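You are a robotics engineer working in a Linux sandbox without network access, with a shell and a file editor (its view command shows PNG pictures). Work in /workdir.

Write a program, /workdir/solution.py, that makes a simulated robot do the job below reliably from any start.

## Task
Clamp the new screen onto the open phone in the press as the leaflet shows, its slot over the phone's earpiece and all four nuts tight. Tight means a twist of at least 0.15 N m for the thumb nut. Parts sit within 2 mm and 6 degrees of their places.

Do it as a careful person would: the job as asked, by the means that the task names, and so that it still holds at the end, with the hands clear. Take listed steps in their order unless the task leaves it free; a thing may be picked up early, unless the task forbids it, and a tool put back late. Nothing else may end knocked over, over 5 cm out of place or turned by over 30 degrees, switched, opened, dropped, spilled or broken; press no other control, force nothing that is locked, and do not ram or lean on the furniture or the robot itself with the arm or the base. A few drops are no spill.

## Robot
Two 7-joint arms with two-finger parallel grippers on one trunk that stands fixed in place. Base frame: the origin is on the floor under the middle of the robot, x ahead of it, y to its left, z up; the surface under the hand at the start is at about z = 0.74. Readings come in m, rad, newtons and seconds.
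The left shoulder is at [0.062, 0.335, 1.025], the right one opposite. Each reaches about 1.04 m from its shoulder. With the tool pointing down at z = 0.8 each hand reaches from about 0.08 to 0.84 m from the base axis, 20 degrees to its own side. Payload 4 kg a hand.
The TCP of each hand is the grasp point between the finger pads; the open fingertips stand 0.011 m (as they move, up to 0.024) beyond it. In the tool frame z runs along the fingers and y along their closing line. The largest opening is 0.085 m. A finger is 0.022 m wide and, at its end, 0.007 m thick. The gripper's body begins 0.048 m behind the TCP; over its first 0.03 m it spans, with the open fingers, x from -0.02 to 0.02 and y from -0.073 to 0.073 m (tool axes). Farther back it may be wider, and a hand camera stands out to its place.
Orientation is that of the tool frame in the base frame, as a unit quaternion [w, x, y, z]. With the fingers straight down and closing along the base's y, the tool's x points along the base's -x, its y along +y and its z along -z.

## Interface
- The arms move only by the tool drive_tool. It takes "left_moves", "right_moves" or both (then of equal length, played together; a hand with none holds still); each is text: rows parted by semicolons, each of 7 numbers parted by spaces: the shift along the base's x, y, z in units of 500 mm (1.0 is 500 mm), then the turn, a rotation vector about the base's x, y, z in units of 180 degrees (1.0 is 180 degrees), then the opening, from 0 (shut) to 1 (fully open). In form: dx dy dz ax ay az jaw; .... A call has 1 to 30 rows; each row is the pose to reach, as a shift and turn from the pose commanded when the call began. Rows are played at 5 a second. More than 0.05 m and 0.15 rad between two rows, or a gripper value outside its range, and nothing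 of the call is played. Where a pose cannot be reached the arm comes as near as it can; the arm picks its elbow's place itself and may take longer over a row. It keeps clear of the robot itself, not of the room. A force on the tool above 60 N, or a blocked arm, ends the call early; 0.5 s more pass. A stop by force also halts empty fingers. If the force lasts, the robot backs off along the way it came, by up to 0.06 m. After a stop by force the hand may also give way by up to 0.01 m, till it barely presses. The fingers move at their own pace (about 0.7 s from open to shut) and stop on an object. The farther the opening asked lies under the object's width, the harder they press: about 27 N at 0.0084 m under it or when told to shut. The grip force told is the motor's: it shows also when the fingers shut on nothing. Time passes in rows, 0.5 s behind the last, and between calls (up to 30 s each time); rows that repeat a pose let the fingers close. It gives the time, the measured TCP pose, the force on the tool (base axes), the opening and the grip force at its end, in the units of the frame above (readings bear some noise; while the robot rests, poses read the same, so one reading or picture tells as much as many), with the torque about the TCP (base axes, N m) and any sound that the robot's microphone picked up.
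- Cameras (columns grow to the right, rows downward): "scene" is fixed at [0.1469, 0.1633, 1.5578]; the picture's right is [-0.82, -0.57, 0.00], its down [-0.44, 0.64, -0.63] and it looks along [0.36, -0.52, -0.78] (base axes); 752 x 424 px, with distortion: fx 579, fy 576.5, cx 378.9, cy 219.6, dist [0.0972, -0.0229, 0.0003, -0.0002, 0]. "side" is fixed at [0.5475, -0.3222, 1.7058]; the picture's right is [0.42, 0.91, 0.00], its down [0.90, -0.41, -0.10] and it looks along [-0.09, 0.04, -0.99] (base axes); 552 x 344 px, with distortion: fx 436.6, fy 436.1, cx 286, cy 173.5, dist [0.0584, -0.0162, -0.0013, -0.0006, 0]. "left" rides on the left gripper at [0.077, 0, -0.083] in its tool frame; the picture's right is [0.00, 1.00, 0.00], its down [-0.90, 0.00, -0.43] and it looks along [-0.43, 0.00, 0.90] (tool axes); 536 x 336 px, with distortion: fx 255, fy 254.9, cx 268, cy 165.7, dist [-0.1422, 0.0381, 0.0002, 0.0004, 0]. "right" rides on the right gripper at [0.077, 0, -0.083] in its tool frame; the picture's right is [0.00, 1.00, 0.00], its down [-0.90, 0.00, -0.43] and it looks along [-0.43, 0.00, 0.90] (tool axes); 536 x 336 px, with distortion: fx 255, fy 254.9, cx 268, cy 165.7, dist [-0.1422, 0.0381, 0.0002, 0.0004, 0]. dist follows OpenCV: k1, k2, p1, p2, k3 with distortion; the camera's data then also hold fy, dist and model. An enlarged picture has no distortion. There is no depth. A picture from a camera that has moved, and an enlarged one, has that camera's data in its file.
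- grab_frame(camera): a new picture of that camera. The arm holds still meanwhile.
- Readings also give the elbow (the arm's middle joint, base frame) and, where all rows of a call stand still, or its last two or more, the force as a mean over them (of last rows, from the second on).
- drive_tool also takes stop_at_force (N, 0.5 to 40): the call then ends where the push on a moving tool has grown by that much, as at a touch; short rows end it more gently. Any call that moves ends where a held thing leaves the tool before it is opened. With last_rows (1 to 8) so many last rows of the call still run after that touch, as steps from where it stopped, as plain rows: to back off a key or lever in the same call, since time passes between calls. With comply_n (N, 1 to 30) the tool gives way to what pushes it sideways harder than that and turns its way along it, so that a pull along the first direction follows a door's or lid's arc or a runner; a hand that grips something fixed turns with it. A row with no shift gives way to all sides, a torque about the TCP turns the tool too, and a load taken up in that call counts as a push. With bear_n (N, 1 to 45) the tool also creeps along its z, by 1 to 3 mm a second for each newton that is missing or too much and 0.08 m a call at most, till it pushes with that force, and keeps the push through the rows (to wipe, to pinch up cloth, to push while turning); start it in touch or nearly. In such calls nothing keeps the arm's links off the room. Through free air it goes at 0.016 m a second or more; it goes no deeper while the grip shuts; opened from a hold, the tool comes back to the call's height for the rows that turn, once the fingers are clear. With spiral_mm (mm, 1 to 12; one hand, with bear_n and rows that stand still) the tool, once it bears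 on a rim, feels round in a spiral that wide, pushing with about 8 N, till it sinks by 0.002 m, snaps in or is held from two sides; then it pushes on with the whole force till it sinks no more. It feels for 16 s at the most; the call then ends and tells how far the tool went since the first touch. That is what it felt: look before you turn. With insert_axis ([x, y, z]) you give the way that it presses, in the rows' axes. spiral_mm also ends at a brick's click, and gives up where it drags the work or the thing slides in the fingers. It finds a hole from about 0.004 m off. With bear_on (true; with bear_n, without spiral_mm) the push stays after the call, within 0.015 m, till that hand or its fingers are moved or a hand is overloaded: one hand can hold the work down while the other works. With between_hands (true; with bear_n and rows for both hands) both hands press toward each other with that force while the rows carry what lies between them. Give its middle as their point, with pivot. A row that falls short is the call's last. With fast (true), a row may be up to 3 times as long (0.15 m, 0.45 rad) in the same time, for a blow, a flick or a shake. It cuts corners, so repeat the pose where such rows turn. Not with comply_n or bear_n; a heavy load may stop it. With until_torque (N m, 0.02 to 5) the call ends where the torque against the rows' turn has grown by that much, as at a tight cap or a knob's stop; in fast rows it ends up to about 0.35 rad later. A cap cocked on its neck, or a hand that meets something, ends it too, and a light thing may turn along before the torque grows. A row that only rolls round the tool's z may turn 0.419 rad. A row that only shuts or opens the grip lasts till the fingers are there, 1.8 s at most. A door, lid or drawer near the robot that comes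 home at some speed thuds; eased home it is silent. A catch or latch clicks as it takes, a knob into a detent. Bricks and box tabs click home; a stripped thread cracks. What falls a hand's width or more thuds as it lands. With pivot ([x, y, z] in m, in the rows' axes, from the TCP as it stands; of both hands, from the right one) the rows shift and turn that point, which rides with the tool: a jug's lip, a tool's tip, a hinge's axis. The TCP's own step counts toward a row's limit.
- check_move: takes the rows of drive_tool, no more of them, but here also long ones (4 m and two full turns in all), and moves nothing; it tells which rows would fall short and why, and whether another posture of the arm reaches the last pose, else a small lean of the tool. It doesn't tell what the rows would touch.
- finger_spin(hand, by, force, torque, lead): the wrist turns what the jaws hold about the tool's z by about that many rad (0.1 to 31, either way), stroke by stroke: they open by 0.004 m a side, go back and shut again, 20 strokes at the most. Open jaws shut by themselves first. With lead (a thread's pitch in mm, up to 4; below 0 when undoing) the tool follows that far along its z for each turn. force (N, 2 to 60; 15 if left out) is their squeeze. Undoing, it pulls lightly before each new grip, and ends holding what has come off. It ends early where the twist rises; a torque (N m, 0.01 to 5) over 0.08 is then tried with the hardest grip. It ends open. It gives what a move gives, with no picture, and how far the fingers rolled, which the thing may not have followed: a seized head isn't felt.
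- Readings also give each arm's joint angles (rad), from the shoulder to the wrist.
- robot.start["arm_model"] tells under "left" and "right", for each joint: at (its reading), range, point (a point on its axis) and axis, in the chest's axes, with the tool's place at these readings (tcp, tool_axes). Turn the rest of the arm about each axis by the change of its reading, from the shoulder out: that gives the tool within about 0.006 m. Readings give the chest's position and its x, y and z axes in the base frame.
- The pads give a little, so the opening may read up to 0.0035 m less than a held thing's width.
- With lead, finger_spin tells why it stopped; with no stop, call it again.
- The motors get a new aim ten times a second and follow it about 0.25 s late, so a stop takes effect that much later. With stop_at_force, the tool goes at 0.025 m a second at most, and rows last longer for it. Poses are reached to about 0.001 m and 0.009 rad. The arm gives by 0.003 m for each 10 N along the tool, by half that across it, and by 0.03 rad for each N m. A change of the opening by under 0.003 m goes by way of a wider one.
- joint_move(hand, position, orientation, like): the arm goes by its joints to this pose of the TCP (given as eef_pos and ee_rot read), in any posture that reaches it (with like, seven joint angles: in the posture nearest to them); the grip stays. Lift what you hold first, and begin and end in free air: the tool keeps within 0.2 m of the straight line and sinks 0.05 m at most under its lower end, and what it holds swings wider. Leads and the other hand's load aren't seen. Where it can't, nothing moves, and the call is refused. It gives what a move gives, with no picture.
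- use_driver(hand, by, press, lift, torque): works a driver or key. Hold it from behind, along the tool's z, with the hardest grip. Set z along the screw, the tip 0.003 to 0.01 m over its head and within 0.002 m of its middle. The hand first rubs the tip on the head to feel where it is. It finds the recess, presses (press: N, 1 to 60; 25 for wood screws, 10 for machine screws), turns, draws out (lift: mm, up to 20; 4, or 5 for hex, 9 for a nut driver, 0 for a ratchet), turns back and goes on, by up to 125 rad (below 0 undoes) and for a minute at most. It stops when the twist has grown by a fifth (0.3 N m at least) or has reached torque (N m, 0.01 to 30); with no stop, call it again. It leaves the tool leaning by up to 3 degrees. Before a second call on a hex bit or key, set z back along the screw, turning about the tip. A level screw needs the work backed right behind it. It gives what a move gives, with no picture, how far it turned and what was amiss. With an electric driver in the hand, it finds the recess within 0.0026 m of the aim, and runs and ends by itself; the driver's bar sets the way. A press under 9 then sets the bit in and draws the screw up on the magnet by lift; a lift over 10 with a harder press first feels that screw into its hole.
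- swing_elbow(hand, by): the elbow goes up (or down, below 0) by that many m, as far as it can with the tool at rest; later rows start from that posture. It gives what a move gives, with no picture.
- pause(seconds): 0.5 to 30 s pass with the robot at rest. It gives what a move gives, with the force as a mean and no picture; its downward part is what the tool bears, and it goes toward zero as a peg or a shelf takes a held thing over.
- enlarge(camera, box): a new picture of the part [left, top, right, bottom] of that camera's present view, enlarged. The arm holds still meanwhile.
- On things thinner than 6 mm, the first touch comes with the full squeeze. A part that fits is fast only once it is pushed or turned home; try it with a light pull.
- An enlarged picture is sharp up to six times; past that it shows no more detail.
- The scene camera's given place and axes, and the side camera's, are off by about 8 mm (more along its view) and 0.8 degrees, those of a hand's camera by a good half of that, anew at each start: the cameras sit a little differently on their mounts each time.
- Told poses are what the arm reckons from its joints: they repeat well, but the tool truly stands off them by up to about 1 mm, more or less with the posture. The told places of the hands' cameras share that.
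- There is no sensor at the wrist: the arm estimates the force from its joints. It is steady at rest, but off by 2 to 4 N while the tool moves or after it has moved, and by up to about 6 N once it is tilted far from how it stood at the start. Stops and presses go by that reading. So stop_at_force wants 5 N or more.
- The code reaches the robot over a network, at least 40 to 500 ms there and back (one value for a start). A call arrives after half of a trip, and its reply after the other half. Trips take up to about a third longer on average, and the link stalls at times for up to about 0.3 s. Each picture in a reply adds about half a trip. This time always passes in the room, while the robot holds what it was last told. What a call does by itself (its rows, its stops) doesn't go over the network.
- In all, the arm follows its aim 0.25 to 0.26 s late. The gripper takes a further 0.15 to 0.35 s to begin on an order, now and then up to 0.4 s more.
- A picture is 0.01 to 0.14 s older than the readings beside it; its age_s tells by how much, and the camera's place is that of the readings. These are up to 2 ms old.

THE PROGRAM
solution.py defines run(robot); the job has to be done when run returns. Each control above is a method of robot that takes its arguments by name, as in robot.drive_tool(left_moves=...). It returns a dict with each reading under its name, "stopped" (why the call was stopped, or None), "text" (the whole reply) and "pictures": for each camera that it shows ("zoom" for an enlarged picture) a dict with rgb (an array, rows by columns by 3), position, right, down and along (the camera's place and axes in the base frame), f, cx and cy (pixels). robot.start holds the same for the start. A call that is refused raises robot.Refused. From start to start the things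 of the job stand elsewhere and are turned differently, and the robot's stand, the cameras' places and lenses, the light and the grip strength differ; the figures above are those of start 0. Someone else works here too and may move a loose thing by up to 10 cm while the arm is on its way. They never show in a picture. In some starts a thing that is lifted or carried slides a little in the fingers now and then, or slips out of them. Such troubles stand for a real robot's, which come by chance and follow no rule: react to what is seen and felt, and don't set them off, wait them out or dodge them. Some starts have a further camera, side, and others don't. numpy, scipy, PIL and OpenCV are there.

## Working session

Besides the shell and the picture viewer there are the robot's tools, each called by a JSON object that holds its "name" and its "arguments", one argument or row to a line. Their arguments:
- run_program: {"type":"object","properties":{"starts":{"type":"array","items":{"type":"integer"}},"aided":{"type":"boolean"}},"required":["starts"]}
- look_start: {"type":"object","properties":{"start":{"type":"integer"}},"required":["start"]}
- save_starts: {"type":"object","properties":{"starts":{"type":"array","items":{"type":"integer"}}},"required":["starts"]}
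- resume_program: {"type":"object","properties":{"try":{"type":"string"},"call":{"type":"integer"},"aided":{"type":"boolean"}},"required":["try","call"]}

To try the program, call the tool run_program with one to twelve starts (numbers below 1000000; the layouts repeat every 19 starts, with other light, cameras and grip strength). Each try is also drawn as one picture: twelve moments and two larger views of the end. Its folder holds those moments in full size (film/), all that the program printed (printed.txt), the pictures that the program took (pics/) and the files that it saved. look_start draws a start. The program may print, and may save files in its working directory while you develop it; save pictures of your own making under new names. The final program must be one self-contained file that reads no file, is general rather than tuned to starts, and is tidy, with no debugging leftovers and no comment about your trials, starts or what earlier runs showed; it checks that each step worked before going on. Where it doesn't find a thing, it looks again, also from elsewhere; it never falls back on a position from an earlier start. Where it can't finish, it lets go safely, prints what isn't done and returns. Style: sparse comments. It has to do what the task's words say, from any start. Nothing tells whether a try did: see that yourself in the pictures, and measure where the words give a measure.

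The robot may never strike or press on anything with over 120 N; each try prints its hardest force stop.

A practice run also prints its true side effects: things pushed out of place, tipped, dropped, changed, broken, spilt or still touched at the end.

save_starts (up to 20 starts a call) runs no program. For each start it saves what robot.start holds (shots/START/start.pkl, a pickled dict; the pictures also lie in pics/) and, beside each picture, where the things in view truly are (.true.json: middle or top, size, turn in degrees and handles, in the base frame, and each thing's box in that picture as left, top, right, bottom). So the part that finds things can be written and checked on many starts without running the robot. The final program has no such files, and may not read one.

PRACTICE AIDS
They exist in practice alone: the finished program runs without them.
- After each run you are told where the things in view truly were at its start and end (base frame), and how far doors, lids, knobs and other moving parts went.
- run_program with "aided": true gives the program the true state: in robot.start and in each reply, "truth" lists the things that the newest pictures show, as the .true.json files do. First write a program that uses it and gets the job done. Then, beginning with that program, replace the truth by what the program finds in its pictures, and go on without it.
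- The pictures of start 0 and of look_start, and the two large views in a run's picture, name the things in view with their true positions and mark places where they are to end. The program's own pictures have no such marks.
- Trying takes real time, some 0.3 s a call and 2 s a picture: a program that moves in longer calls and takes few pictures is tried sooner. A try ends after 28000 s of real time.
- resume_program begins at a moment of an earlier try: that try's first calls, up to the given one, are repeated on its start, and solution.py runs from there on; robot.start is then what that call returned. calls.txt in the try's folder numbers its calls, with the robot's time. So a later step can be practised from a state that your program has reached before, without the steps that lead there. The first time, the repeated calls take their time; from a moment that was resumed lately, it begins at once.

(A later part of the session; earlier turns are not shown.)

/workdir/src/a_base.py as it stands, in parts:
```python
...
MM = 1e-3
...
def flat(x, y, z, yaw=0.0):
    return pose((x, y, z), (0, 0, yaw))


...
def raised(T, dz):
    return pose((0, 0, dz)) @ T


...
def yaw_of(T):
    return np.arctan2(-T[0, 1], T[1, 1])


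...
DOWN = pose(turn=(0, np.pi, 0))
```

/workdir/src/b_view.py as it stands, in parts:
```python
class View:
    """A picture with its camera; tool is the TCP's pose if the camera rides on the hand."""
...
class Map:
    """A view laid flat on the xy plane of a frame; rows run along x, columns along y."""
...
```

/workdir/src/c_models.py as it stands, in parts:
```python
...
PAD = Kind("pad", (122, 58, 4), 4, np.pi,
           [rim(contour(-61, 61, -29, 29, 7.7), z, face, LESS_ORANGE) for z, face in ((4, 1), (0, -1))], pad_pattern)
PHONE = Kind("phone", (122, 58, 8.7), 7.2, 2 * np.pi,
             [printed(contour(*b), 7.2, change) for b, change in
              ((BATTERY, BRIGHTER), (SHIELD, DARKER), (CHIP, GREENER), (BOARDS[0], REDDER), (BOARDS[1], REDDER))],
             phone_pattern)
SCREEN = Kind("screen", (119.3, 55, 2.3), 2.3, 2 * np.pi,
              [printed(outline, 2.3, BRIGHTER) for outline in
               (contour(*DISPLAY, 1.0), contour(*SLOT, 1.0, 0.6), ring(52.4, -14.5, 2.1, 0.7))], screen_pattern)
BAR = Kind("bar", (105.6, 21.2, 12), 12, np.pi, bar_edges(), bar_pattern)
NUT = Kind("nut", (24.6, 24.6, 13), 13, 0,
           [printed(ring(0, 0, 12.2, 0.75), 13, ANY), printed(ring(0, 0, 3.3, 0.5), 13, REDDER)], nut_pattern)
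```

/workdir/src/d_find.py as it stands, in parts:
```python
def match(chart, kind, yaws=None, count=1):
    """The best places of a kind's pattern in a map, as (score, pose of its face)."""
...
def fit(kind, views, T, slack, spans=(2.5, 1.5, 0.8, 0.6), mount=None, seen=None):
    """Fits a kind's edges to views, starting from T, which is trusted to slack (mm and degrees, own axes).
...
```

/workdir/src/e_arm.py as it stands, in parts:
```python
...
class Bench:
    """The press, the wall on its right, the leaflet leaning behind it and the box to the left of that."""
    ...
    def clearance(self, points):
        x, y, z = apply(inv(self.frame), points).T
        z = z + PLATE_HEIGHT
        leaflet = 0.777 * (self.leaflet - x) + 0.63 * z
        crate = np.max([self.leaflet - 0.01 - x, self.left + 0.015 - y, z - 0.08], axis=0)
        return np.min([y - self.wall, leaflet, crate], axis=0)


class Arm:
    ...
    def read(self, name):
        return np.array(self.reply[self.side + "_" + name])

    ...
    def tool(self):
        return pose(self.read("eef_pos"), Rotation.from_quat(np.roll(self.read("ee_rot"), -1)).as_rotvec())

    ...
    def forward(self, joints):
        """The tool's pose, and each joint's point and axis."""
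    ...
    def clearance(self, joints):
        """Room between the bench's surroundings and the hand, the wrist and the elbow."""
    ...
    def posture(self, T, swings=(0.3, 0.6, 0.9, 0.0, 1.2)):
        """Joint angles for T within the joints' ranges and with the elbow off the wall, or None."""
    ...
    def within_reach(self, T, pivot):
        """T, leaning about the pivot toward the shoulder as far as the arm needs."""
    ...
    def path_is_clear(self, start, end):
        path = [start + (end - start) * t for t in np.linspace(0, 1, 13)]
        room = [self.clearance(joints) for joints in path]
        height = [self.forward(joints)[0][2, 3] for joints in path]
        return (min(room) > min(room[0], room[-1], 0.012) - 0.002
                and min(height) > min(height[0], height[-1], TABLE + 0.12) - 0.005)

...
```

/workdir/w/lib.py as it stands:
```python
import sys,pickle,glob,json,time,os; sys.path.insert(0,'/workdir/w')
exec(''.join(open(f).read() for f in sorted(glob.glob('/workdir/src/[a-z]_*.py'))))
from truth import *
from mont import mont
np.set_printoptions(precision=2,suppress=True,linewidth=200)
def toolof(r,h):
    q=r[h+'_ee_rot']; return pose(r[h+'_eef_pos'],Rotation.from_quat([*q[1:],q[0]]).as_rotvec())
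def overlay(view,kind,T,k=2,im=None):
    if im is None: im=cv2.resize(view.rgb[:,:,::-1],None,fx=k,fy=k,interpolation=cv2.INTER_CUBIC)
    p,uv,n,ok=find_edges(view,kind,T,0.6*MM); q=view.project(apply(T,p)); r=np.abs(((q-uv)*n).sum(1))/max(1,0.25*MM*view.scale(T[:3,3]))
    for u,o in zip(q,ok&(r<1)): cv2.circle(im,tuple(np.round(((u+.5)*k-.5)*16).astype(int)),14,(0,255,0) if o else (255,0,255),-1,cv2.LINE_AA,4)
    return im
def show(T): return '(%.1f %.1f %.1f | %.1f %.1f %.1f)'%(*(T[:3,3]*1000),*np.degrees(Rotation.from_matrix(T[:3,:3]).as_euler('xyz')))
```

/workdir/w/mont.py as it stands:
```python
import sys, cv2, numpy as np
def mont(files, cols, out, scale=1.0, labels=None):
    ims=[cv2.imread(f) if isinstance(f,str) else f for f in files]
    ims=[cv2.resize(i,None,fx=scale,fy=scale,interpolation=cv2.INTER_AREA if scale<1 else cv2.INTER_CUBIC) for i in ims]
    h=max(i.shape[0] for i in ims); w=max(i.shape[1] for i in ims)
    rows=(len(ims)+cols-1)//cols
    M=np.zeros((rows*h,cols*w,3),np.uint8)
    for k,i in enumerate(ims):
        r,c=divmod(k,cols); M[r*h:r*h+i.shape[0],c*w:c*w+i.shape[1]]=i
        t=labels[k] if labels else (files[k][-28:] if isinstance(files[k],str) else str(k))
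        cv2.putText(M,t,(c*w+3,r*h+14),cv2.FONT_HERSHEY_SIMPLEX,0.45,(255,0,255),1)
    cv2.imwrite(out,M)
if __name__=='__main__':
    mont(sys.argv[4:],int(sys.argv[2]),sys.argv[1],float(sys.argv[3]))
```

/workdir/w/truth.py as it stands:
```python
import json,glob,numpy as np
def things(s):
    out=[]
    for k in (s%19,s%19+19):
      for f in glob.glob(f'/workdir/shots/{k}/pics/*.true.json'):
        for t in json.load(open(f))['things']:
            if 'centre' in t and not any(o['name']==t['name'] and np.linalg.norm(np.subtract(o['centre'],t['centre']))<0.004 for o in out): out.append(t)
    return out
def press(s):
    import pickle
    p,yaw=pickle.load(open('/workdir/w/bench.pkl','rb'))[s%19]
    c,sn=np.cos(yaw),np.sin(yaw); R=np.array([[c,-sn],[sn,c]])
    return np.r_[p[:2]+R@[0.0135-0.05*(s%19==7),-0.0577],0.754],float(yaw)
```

View /workdir/runs/015_start4/film.png

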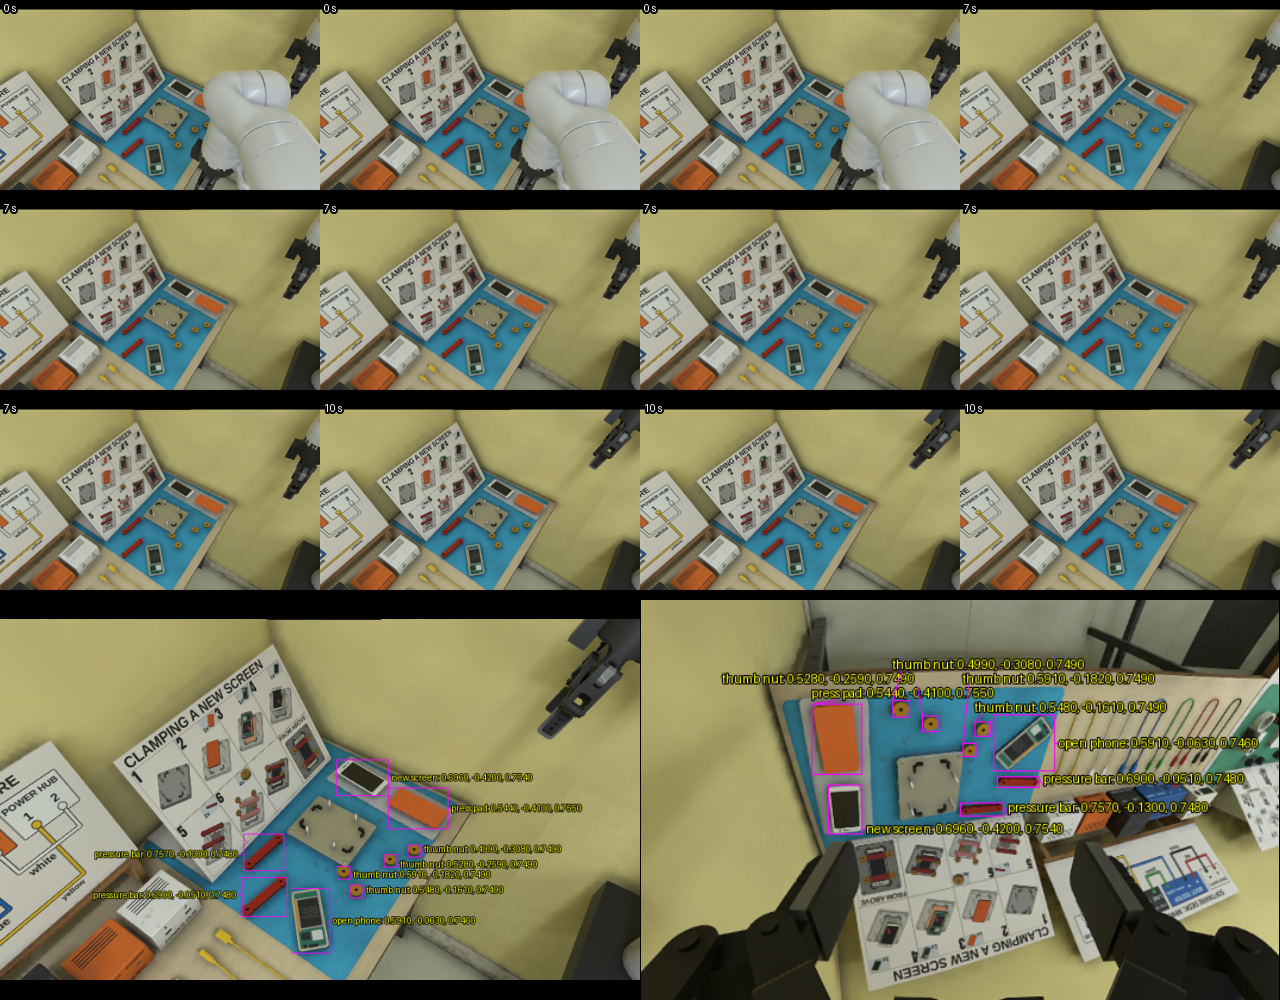

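```bash
cd /workdir; cat > w/t4.py <<'E'
exec(open('/workdir/w/lib.py').read())
class R: pass
for s in (4,5,0,6,10):
    r=R(); r.start=pickle.load(open(f'shots/{s}/start.pkl','rb'))
    p,yaw=press(s); bench=Bench(flat(*p,yaw))
    arm=Arm(r,'right'); arm.bench=bench
    heading=arm.heading(p); side=np.sign((yaw_of(arm.tool)-heading+np.pi)%(2*np.pi)-np.pi) or 1
    T=flat(p[0],p[1],p[2]+0.17,heading+side*0.7)@DOWN; T=arm.within_reach(T,T[:3,3])
    q0=arm.read('joint angles'); q1=arm.posture(T)
    print(s,p,q0,q1,arm.path_is_clear(q0,q1))
    for t in np.linspace(0,1,7):
        q=q0+(q1-q0)*t; tool,pts,_=arm.forward(q); print('   ',tool[:3,3],pts[3],pts[5],round(arm.clearance(q),3))
E
python3 w/t4.py
```

```text
4 [ 0.67 -0.25  0.75] [-1.72 -0.51 -0.98  1.84 -0.41  1.6  -2.35] [ 0.25  0.83  0.3   1.   -0.23  1.34  2.57] False
    [ 0.31 -0.34  1.09] [ 0.08 -0.12  1.39] [ 0.31 -0.34  1.39] 0.083
    [ 0.34 -0.36  1.15] [ 0.03 -0.21  1.43] [ 0.29 -0.39  1.45] 0.023
    [ 0.4  -0.39  1.17] [ 0.04 -0.31  1.44] [ 0.32 -0.46  1.46] -0.018
    [ 0.47 -0.4   1.15] [ 0.11 -0.38  1.44] [ 0.4  -0.5   1.44] -0.058
    [ 0.55 -0.39  1.09] [ 0.2  -0.4   1.41] [ 0.5  -0.48  1.39] -0.042
    [ 0.62 -0.34  1.01] [ 0.3  -0.35  1.37] [ 0.61 -0.4   1.31] 0.033
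    [ 0.67 -0.25  0.92] [ 0.36 -0.26  1.31] [ 0.67 -0.25  1.23] 0.129
5 [ 0.67 -0.25  0.75] [-1.79 -0.53 -1.18  1.99 -0.49  1.4  -2.38] [ 0.25  0.83  0.3   0.99 -0.23  1.34  2.57] False
    [ 0.33 -0.32  1.02] [ 0.1  -0.12  1.39] [ 0.33 -0.32  1.33] 0.1
    [ 0.37 -0.33  1.1 ] [ 0.04 -0.2   1.43] [ 0.31 -0.36  1.4 ] 0.053
    [ 0.42 -0.35  1.15] [ 0.04 -0.3   1.44] [ 0.33 -0.43  1.43] 0.012
    [ 0.48 -0.37  1.14] [ 0.1  -0.38  1.44] [ 0.4  -0.47  1.42] -0.036
    [ 0.56 -0.36  1.09] [ 0.2  -0.4   1.42] [ 0.5  -0.47  1.38] -0.03
    [ 0.62 -0.32  1.01] [ 0.3  -0.36  1.37] [ 0.61 -0.39  1.31] 0.03
    [ 0.67 -0.25  0.92] [ 0.36 -0.26  1.31] [ 0.67 -0.25  1.23] 0.129
0 [ 0.57 -0.25  0.75] [-1.77 -0.55 -1.07  1.84 -0.47  1.58 -2.38] [ 0.32  0.6   0.3   1.45 -0.19  1.12  2.59] False
    [ 0.33 -0.32  1.07] [ 0.1  -0.11  1.38] [ 0.33 -0.32  1.38] 0.101
    [ 0.35 -0.33  1.12] [ 0.03 -0.18  1.42] [ 0.29 -0.36  1.43] 0.054
    [ 0.38 -0.35  1.14] [ 0.02 -0.27  1.44] [ 0.3  -0.41  1.44] 0.026
    [ 0.43 -0.36  1.12] [ 0.06 -0.34  1.45] [ 0.36 -0.44  1.41] -0.0
    [ 0.49 -0.34  1.07] [ 0.14 -0.37  1.44] [ 0.44 -0.43  1.37] 0.011
    [ 0.54 -0.31  1.  ] [ 0.23 -0.34  1.41] [ 0.52 -0.36  1.3 ] 0.048
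    [ 0.57 -0.25  0.92] [ 0.29 -0.26  1.37] [ 0.57 -0.25  1.23] 0.128
6 [ 0.67 -0.25  0.75] [ 0.46  0.5   1.1   1.4  -0.45  1.5  -2.52] [ 0.25  0.83  0.3   1.   -0.23  1.34  2.58] False
    [ 0.51 -0.42  1.06] [ 0.25 -0.25  1.39] [ 0.51 -0.42  1.37] 0.002
    [ 0.54 -0.4   1.04] [ 0.27 -0.24  1.38] [ 0.55 -0.39  1.35] -0.004
    [ 0.57 -0.38  1.02] [ 0.29 -0.24  1.37] [ 0.58 -0.36  1.33] 0.017
    [ 0.6  -0.35  0.99] [ 0.31 -0.25  1.35] [ 0.61 -0.33  1.3 ] 0.073
    [ 0.63 -0.32  0.97] [ 0.33 -0.25  1.34] [ 0.63 -0.3   1.28] 0.11
    [ 0.65 -0.29  0.95] [ 0.35 -0.25  1.32] [ 0.65 -0.28  1.25] 0.135
    [ 0.67 -0.25  0.92] [ 0.36 -0.26  1.31] [ 0.67 -0.25  1.23] 0.129
10 [ 0.57 -0.3   0.75] [-1.78 -0.54 -1.08  2.   -0.47  1.43 -2.3 ] [ 0.23  0.59  0.3   1.47 -0.18  1.11  2.59] True
    [ 0.31 -0.34  1.03] [ 0.1  -0.11  1.38] [ 0.31 -0.34  1.34] 0.135
    [ 0.34 -0.35  1.08] [ 0.03 -0.18  1.42] [ 0.29 -0.37  1.38] 0.09
    [ 0.37 -0.36  1.11] [ 0.02 -0.27  1.44] [ 0.3  -0.41  1.4 ] 0.065
    [ 0.42 -0.37  1.1 ] [ 0.06 -0.34  1.45] [ 0.35 -0.45  1.39] 0.038
    [ 0.48 -0.37  1.05] [ 0.14 -0.37  1.44] [ 0.43 -0.45  1.35] 0.04
    [ 0.53 -0.34  0.99] [ 0.22 -0.35  1.41] [ 0.51 -0.4   1.29] 0.085
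    [ 0.57 -0.3   0.92] [ 0.29 -0.28  1.37] [ 0.57 -0.3   1.23] 0.156
```

```bash
cd /workdir; cat >> w/lib.py <<'E'
def mkview(d):
    v=View.__new__(View); v.__dict__.update(d); return v
def truth_parts(s):
    K={'press pad':PAD,'open phone':PHONE,'new screen':SCREEN,'pressure bar':BAR,'thumb nut':NUT}
    out=[]
    for t in things(s):
        if t['name'] in K:
            k=K[t['name']]; c=t['centre']
            out.append((k,flat(c[0],c[1],c[2]-k.size[2]/2,np.radians(t.get('turn',t.get('yaw',0))+(0 if k in(BAR,NUT) else 90)))))
    return out
E
python3 - <<'E'
exec(open('/workdir/w/lib.py').read())
print(things(0))
ims=[]
for s in (0,8):
    F,m,V=pickle.load(open(f'runs/015_start{s}/survey.pkl','rb'))
    for d in V:
        v=mkview(d); c=Map(v,raised(F,-0.008),(-0.32,-0.3),(0.2,0.42),1.5*MM)
        ims.append(c.rgb[::-1,::-1,::-1].astype(np.uint8))
mont(ims,4,'w/a.png',0.8)
E
```

```text
[{'name': 'press pad', 'centre': [0.434, -0.419, 0.755], 'size': [0.058, 0.122, 0.004], 'yaw': -84.0, 'tilt': 0, 'foot_top_z': [0.753, 0.757], 'box': [200, 160, 248, 219]}, {'name': 'open phone', 'centre': [0.4, -0.197, 0.746], 'size': [0.058, 0.122, 0.008], 'yaw': 175.0, 'tilt': 0, 'foot_top_z': [0.742, 0.75], 'box': [280, 114, 339, 155]}, {'name': 'new screen', 'centre': [0.586, -0.409, 0.754], 'size': [0.055, 0.119, 0.002], 'yaw': -88.0, 'tilt': 0, 'foot_top_z': [0.753, 0.755], 'box': [234, 221, 279, 281]}, {'name': 'pressure bar', 'centre': [0.536, -0.162, 0.748], 'size': [0.105, 0.021, 0.012], 'yaw': 175.0, 'tilt': 0, 'foot_top_z': [0.742, 0.754], 'box': [338, 160, 362, 206]}, {'name': 'pressure bar', 'centre': [0.653, -0.153, 0.748], 'size': [0.105, 0.021, 0.012], 'yaw': 97.0, 'tilt': 0, 'foot_top_z': [0.742, 0.754], 'box': [355, 214, 398, 245]}, {'name': 'thumb nut',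 'centre': [0.627, -0.038, 0.749], 'size': [0.025, 0.024, 0.013], 'yaw': 94.0, 'tilt': 0, 'foot_top_z': [0.742, 0.755], 'box': [413, 192, 425, 203]}, {'name': 'thumb nut', 'centre': [0.603, -0.099, 0.749], 'size': [0.025, 0.024, 0.013], 'yaw': 172.0, 'tilt': 0, 'foot_top_z': [0.742, 0.755], 'box': [383, 192, 395, 204]}, {'name': 'thumb nut', 'centre': [0.441, -0.293, 0.749], 'size': [0.025, 0.024, 0.013], 'yaw': -13.0, 'tilt': 0, 'foot_top_z': [0.742, 0.755], 'box': [272, 163, 284, 174]}, {'name': 'thumb nut', 'centre': [0.526, -0.025, 0.749], 'size': [0.025, 0.024, 0.013], 'yaw': -78.0, 'tilt': 0, 'foot_top_z': [0.742, 0.755], 'box': [398, 147, 410, 159]}, {'name': 'yellow usb plug', 'centre': [0.607, 0.053, 0.744], 'size': [0.016, 0.008, 0.037], 'yaw': -90.0, 'tilt': 90, 'foot_top_z': [0.74, 0.748], 'box': [444, 161, 458, 181]}, {'name': 'yellow patch lead', 'centre': [0.488, 0.075, 0.742], 'corners': [[0.411, 0.093, 0.742], [0.411, 0.057, 0.742], [0.583, 0.053, 0.744], [0.583, 0.097, 0.745]], 'top_z': 0.745, 'box': [412, 85, 465, 162]}, {'name': 'yellow barrel plug', 'centre': [0.608, 0.097, 0.745], 'size': [0.01, 0.01, 0.038], 'yaw': -90.0, 'tilt': 90, 'foot_top_z': [0.74, 0.75], 'box': [463, 153, 475, 172]}, {'name': 'white usb plug', 'centre': [0.607, 0.161, 0.744], 'size': [0.016, 0.008, 0.037], 'yaw': -90.0, 'tilt': 90, 'foot_top_z': [0.74, 0.748], 'box': [488, 141, 502, 161]}, {'name': 'white patch lead', 'centre': [0.489, 0.183, 0.742], 'corners': [[0.41, 0.201, 0.742], [0.408, 0.168, 0.742], [0.583, 0.161, 0.744], [0.586, 0.205, 0.743]], 'top_z': 0.744, 'box': [455, 65, 510, 142]}, {'name': 'white usb-c plug', 'centre': [0.608, 0.205, 0.743], 'size': [0.012, 0.007, 0.032], 'yaw': -90.0, 'tilt': 90, 'foot_top_z': [0.74, 0.747], 'box': [508, 134, 519, 151]}, {'name':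 'long parts mat', 'centre': [0.51, -0.414, 0.747], 'size': [0.1, 0.29, 0.011], 'yaw': -86.0, 'tilt': 0, 'foot_top_z': [0.742, 0.753], 'box': [191, 153, 291, 289]}, {'name': 'leaflet', 'centre': [0.789, -0.235, 0.875], 'size': [0.42, 0.193, 0.265], 'yaw': -90.0, 'tilt': 0, 'foot_top_z': [0.742, 1.007], 'box': [12, -8, 237, 248]}]
```

View /workdir/w/a.png

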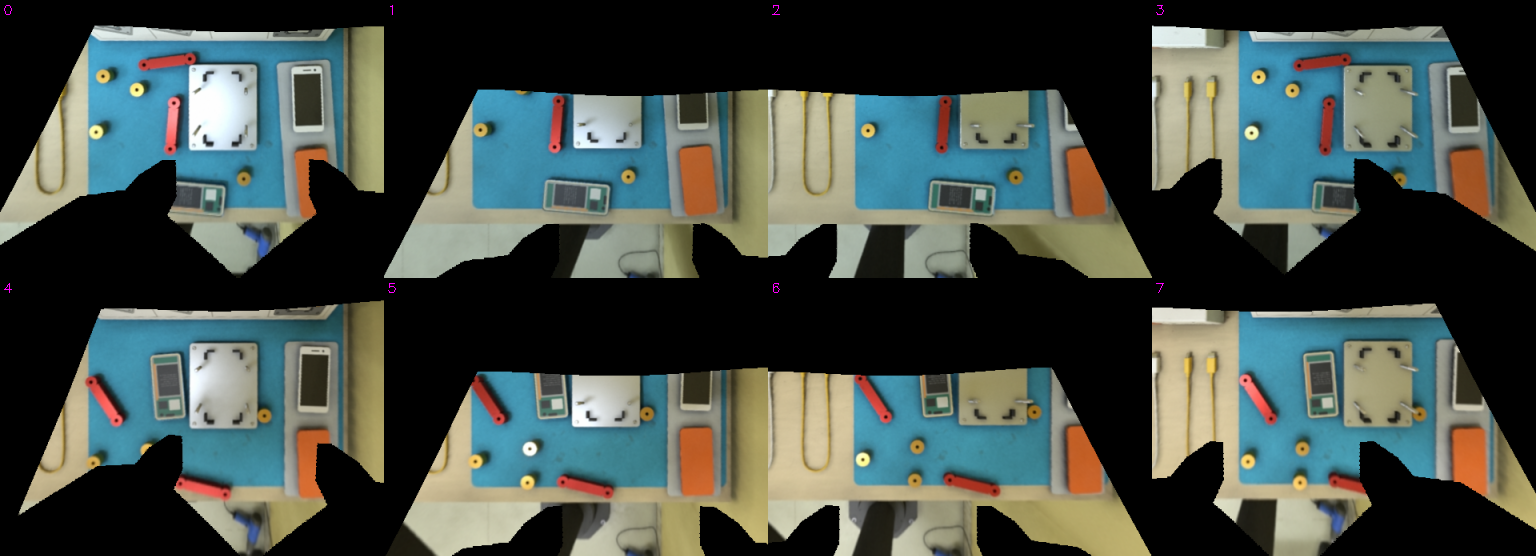

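```bash
cd /workdir; cat > w/t5.py <<'E'
exec(open('/workdir/w/lib.py').read())
res={k.name:([],[]) for k in (PAD,PHONE,SCREEN,BAR,NUT)}
t0=time.time()
for s in (0,1,2,3,6,7,8,10,11,12):
    F,m,V=pickle.load(open(f'runs/015_start{s}/survey.pkl','rb')); tp=truth_parts(s)
    best={}
    for vi,d in enumerate(V):
        v=mkview(d); c=Map(v,F,(-0.27,-0.24),(0.13,0.4),1.5*MM)
        for kind,n in ((PAD,2),(PHONE,2),(SCREEN,2),(BAR,3),(NUT,6)):
            for sc,T in match(c,kind,count=n):
                if sc<0.25: continue
                T=raised(T,-kind.face)
                opts=[T]+([T@flat(0,0,0,np.pi)] if kind is SCREEN else [])
                P,ag,_=max((fit(kind,[v],o,(3,3,5,1,1,4),(4,2.5,1.5,1)) for o in opts),key=lambda f:f[1])
                dd=[(np.linalg.norm((Q-T)[:2,3]),i) for i,(k,Q) in enumerate(tp) if k is kind]; dist,i=min(dd)
                if dist<0.012:
                    Q=tp[i][1]; e=(P-Q)[:3,3]*1000; ey=np.degrees((yaw_of(P)-yaw_of(Q)+kind.period/2)%kind.period-kind.period/2) if kind.period else 0
                    best.setdefault(i,[]).append((round(sc,2),round(ag,2),*np.round(e,1),round(ey,1)))
                else: res[kind.name][1].append((round(sc,2),round(ag,2),s,vi,round(dist*1000)))
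    for i,(k,Q) in enumerate(tp): res[k.name][0].append((s,max(best.get(i,[(0,0)]),key=lambda b:b[0]+b[1]),len(best.get(i,[]))))
print(time.time()-t0)
for n,(a,b) in res.items():
    print(n)
    for x in sorted(a,key=lambda x:x[1][0]+x[1][1])[:10]: print('   ',x[0],[float(y) for y in x[1]],x[2])
    print('  false',[(float(x[0]),float(x[1]),*x[2:]) for x in sorted(b,key=lambda x:-x[0]-x[1])[:6]])
E
python3 w/t5.py
```

```text
76.59047198295593
pad
    11 [0.8, 1.0, -2.4, -0.4, -2.6, -0.6] 4
    8 [0.82, 1.0, 3.3, -0.6, -2.9, 0.7] 4
    2 [0.85, 1.0, -2.2, -1.1, -2.3, -1.0] 4
    6 [0.85, 1.0, 0.6, -0.9, -1.7, -0.0] 4
    10 [0.85, 1.0, 0.4, 0.1, -1.8, -0.5] 4
    0 [0.87, 1.0, -0.9, -2.3, -2.3, -0.5] 4
    3 [0.87, 1.0, -1.3, -0.4, -1.4, -1.5] 4
    7 [0.87, 1.0, -1.0, -2.9, -2.5, 0.8] 4
    1 [0.88, 1.0, -2.4, -0.9, -2.9, -0.9] 4
    12 [0.89, 1.0, -0.4, 0.3, -2.6, -0.4] 4
  false [(0.35, 0.67, 12, 3, 45), (0.33, 0.64, 7, 3, 41), (0.29, 0.67, 11, 3, 46), (0.31, 0.62, 2, 2, 51), (0.32, 0.61, 10, 3, 43), (0.4, 0.5, 0, 1, 46)]
phone
    1 [0.48, 0.96, 0.6, 0.4, 2.3, -0.3] 2
    10 [0.69, 0.96, 1.3, 2.2, -0.1, -0.5] 4
    6 [0.75, 0.97, 0.8, 0.6, 0.1, -0.9] 3
    8 [0.77, 0.96, 1.3, 0.7, 0.1, 0.8] 4
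    11 [0.78, 0.95, -1.0, 0.3, -0.1, -0.9] 4
    12 [0.79, 0.95, 1.1, 1.0, 0.6, 0.7] 4
    3 [0.79, 0.97, -0.2, -0.4, 0.6, -0.8] 4
    2 [0.81, 0.96, 0.5, -0.2, -0.6, -1.2] 4
    7 [0.83, 0.97, 0.8, -1.7, 0.9, 0.1] 3
    0 [0.85, 0.96, 0.5, -0.0, 1.1, -0.5] 4
  false [(0.38, 0.43, 6, 2, 314), (0.38, 0.43, 11, 1, 310), (0.43, 0.37, 8, 1, 268), (0.41, 0.33, 8, 0, 269), (0.36, 0.35, 1, 1, 488), (0.41, 0.3, 2, 0, 329)]
screen
    7 [0.84, 1.0, -0.6, -1.9, -0.7, 0.8] 3
    8 [0.85, 1.0, 2.5, 0.6, -1.8, 0.9] 3
    11 [0.85, 1.0, -2.3, -0.7, -2.5, -0.6] 3
    2 [0.86, 1.0, -1.9, -0.7, -1.2, -0.9] 2
    6 [0.86, 1.0, 1.0, -0.6, -1.4, -0.1] 4
    10 [0.86, 1.0, 1.0, 1.5, -0.0, -0.3] 3
    0 [0.88, 1.0, -0.8, -1.4, -0.8, -0.6] 3
    1 [0.89, 1.0, -1.4, -1.1, -1.7, -0.7] 2
    3 [0.9, 1.0, -1.0, -2.2, -3.1, -1.3] 3
    12 [0.93, 1.0, 0.9, 0.5, 0.0, -0.4] 3
  false [(0.34, 0.79, 0, 2, 277), (0.41, 0.7, 1, 3, 496), (0.35, 0.68, 10, 0, 416), (0.5, 0.52, 8, 1, 323), (0.52, 0.5, 10, 3, 474), (0.3, 0.69, 10, 2, 433)]
bar
    8 [0.71, 0.89, -0.8, -5.2, -3.1, 1.0] 3
    11 [0.95, 0.71, -1.6, 2.0, -3.5, -0.5] 4
    2 [0.91, 0.86, 3.4, 0.2, -1.6, -0.4] 4
    7 [0.86, 1.0, 0.5, -0.6, -1.1, 1.2] 4
    11 [0.96, 0.9, -2.2, -3.2, -4.5, -0.8] 2
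    1 [0.93, 0.95, -1.9, -1.5, -3.8, -0.1] 4
    12 [0.98, 0.9, -1.2, 0.8, -2.5, 0.6] 2
    8 [0.94, 0.95, -1.8, 1.2, -3.2, 0.4] 4
    1 [0.93, 0.96, -1.4, 0.9, -3.1, -0.0] 2
    3 [0.94, 0.96, -0.1, -0.8, -2.3, -1.0] 2
  false [(0.72, 0.55, 0, 2, 18), (0.73, 0.5, 3, 2, 16), (0.77, 0.44, 10, 0, 16), (0.74, 0.46, 0, 3, 15), (0.74, 0.46, 3, 3, 23), (0.74, 0.46, 6, 2, 17)]
nut
    0 [0.68, 1.0, 1.3, -1.4, 3.1, 0.0] 2
    0 [0.73, 1.0, 1.0, -2.0, 2.8, 0.0] 2
    0 [0.77, 1.0, 0.4, -0.8, 2.1, 0.0] 2
    1 [0.77, 1.0, 0.8, -0.1, 2.7, 0.0] 2
    2 [0.81, 1.0, 0.8, 2.5, -1.6, 0.0] 4
    1 [0.94, 0.9, -1.3, 0.1, 0.6, 0.0] 4
    3 [0.84, 1.0, 0.9, 2.8, -1.1, 0.0] 3
    7 [0.86, 0.99, -3.9, 4.9, -12.6, 0.0] 4
    8 [0.85, 1.0, -1.6, -4.2, -0.1, 0.0] 4
    6 [0.86, 1.0, 2.7, -1.1, 3.2, 0.0] 2
  false [(0.72, 0.36, 8, 3, 185), (0.29, 0.77, 0, 0, 81), (0.74, 0.3, 3, 0, 239), (0.61, 0.41, 3, 2, 227), (0.64, 0.38, 6, 3, 58), (0.72, 0.3, 11, 3, 161)]
```

```bash
cd /workdir; python3 - <<'E'
import pickle,glob
for r in ('005','006','007','009','011','013'):
    try:
        S=pickle.load(open(f'runs/{r}_start9/shots.pkl','rb')); print(r,[(i,s[0]) for i,s in enumerate(S)])
    except Exception as e: print(r,e)
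E
cat w/sh.py; ls runs/002_start9/pics | head -20
```

```text
005 [(0, 'press'), (1, 'press'), (2, 'corner'), (3, 'corner'), (4, 'corner'), (5, 'corner'), (6, 'press'), (7, 'press'), (8, 'corner'), (9, 'corner'), (10, 'corner'), (11, 'corner'), (12, 'press'), (13, 'press'), (14, 'corner'), (15, 'corner'), (16, 'corner'), (17, 'corner'), (18, 'press'), (19, 'press'), (20, 'corner'), (21, 'corner'), (22, 'corner'), (23, 'corner'), (24, 'obl'), (25, 'stud'), (26, 'stud'), (27, 'nut'), (28, 'nut'), (29, 'bar'), (30, 'bar'), (31, 'phone'), (32, 'phone'), (33, 'phone'), (34, 'phone'), (35, 'screen'), (36, 'screen'), (37, 'screen'), (38, 'mat'), (39, 'screen'), (40, 'pad')]
006 [(0, 'press'), (1, 'press'), (2, 'press'), (3, 'press'), (4, 'press'), (5, 'press'), (6, 'press'), (7, 'press'), (8, 'tip0'), (9, 'jaw'), (10, 'tip'), (11, 'hand'), (12, 'jaw'), (13, 'tip'), (14, 'hand'), (15, 'jaw'), (16, 'tip'), (17, 'hand'), (18, 'hand'), (19, 'hand'), (20, 'phone'), (21, 'phone'), (22, 'phone'), (23, 'screen'), (24, 'screen'), (25, 'pad'), (26, 'pad'), (27, 'bar'), (28, 'bar')]
007 [(0, 'pad'), (1, 'pad'), (2, 'pad'), (3, 'pad'), (4, 'phone'), (5, 'phone'), (6, 'phone'), (7, 'phone'), (8, 'screen'), (9, 'screen'), (10, 'screen'), (11, 'screen'), (12, 'bar'), (13, 'bar'), (14, 'bar'), (15, 'bar'), (16, 'bar'), (17, 'bar'), (18, 'nut'), (19, 'nut'), (20, 'nut'), (21, 'nut')]
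009 [(0, 'nut'), (1, 'nut'), (2, 'nut'), (3, 'nut'), (4, 'nut'), (5, 'nut'), (6, 'nut'), (7, 'nut')]
011 [(0, 'grip'), (1, 'grip'), (2, 'grip'), (3, 'held'), (4, 'held'), (5, 'low'), (6, 'touch'), (7, 'touch'), (8, 'open'), (9, 'open'), (10, 'after'), (11, 'end'), (12, 'end')]
013 [(0, 'touch'), (1, 'open'), (2, 'after'), (3, 'end'), (4, 'end'), (5, 'slid'), (6, 'after'), (7, 'end'), (8, 'end')]
import pickle,sys,cv2
sys.path.insert(0,'w')
from mont import mont
S=pickle.load(open(sys.argv[1]+'/shots.pkl','rb'))
idx=eval(sys.argv[4]) if len(sys.argv)>4 else range(len(S))
print(len(S))
L=[cv2.resize(S[i][1]['rgb'][:,:,::-1].copy(),(536,336) if S[i][1]['rgb'].shape[1]!=752 else (596,336),interpolation=cv2.INTER_AREA) for i in idx]
mont(L,int(sys.argv[2]),'w/a.png',float(sys.argv[3]),['%d %s'%(i,S[i][0]) for i in idx])
000_left.json
000_left.png
000_right.json
000_right.png
000_scene.json
000_scene.png
000_side.json
000_side.png
001_zoom.json
001_zoom.png
002_zoom.json
002_zoom.png
003_zoom.json
003_zoom.png
004_zoom.json
004_zoom.png
005_zoom.json
005_zoom.png
006_zoom.json
006_zoom.png
```

```bash
cd /workdir; python3 - <<'E'
exec(open('/workdir/w/lib.py').read())
L=[];lab=[]
for r,idx in (('005',(27,28,25,38,39,40)),('007',(1,2,5,6,9,13,14,18,19,20)),):
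    S=pickle.load(open(f'runs/{r}_start9/shots.pkl','rb'))
    for i in idx:
        L.append(cv2.resize(S[i][1]['rgb'][:,:,::-1].copy(),(384,240),interpolation=cv2.INTER_AREA)); lab.append(f'{r} {i} {S[i][0]} {S[i][1]["rgb"].shape[:2]}')
mont(L,4,'w/a.png',1,lab)
im=cv2.imread('runs/015_start4/film/11_10s.png'); print(im.shape)
E
ls runs/002_start9/pics/*zoom.png; python3 w/mont.py w/b.png 2 1.0 runs/002_start9/pics/001_zoom.png runs/002_start9/pics/002_zoom.png
```

```text
(400, 640, 3)
runs/002_start9/pics/001_zoom.png
runs/002_start9/pics/002_zoom.png
runs/002_start9/pics/003_zoom.png
runs/002_start9/pics/004_zoom.png
runs/002_start9/pics/005_zoom.png
runs/002_start9/pics/006_zoom.png
runs/002_start9/pics/007_zoom.png
```

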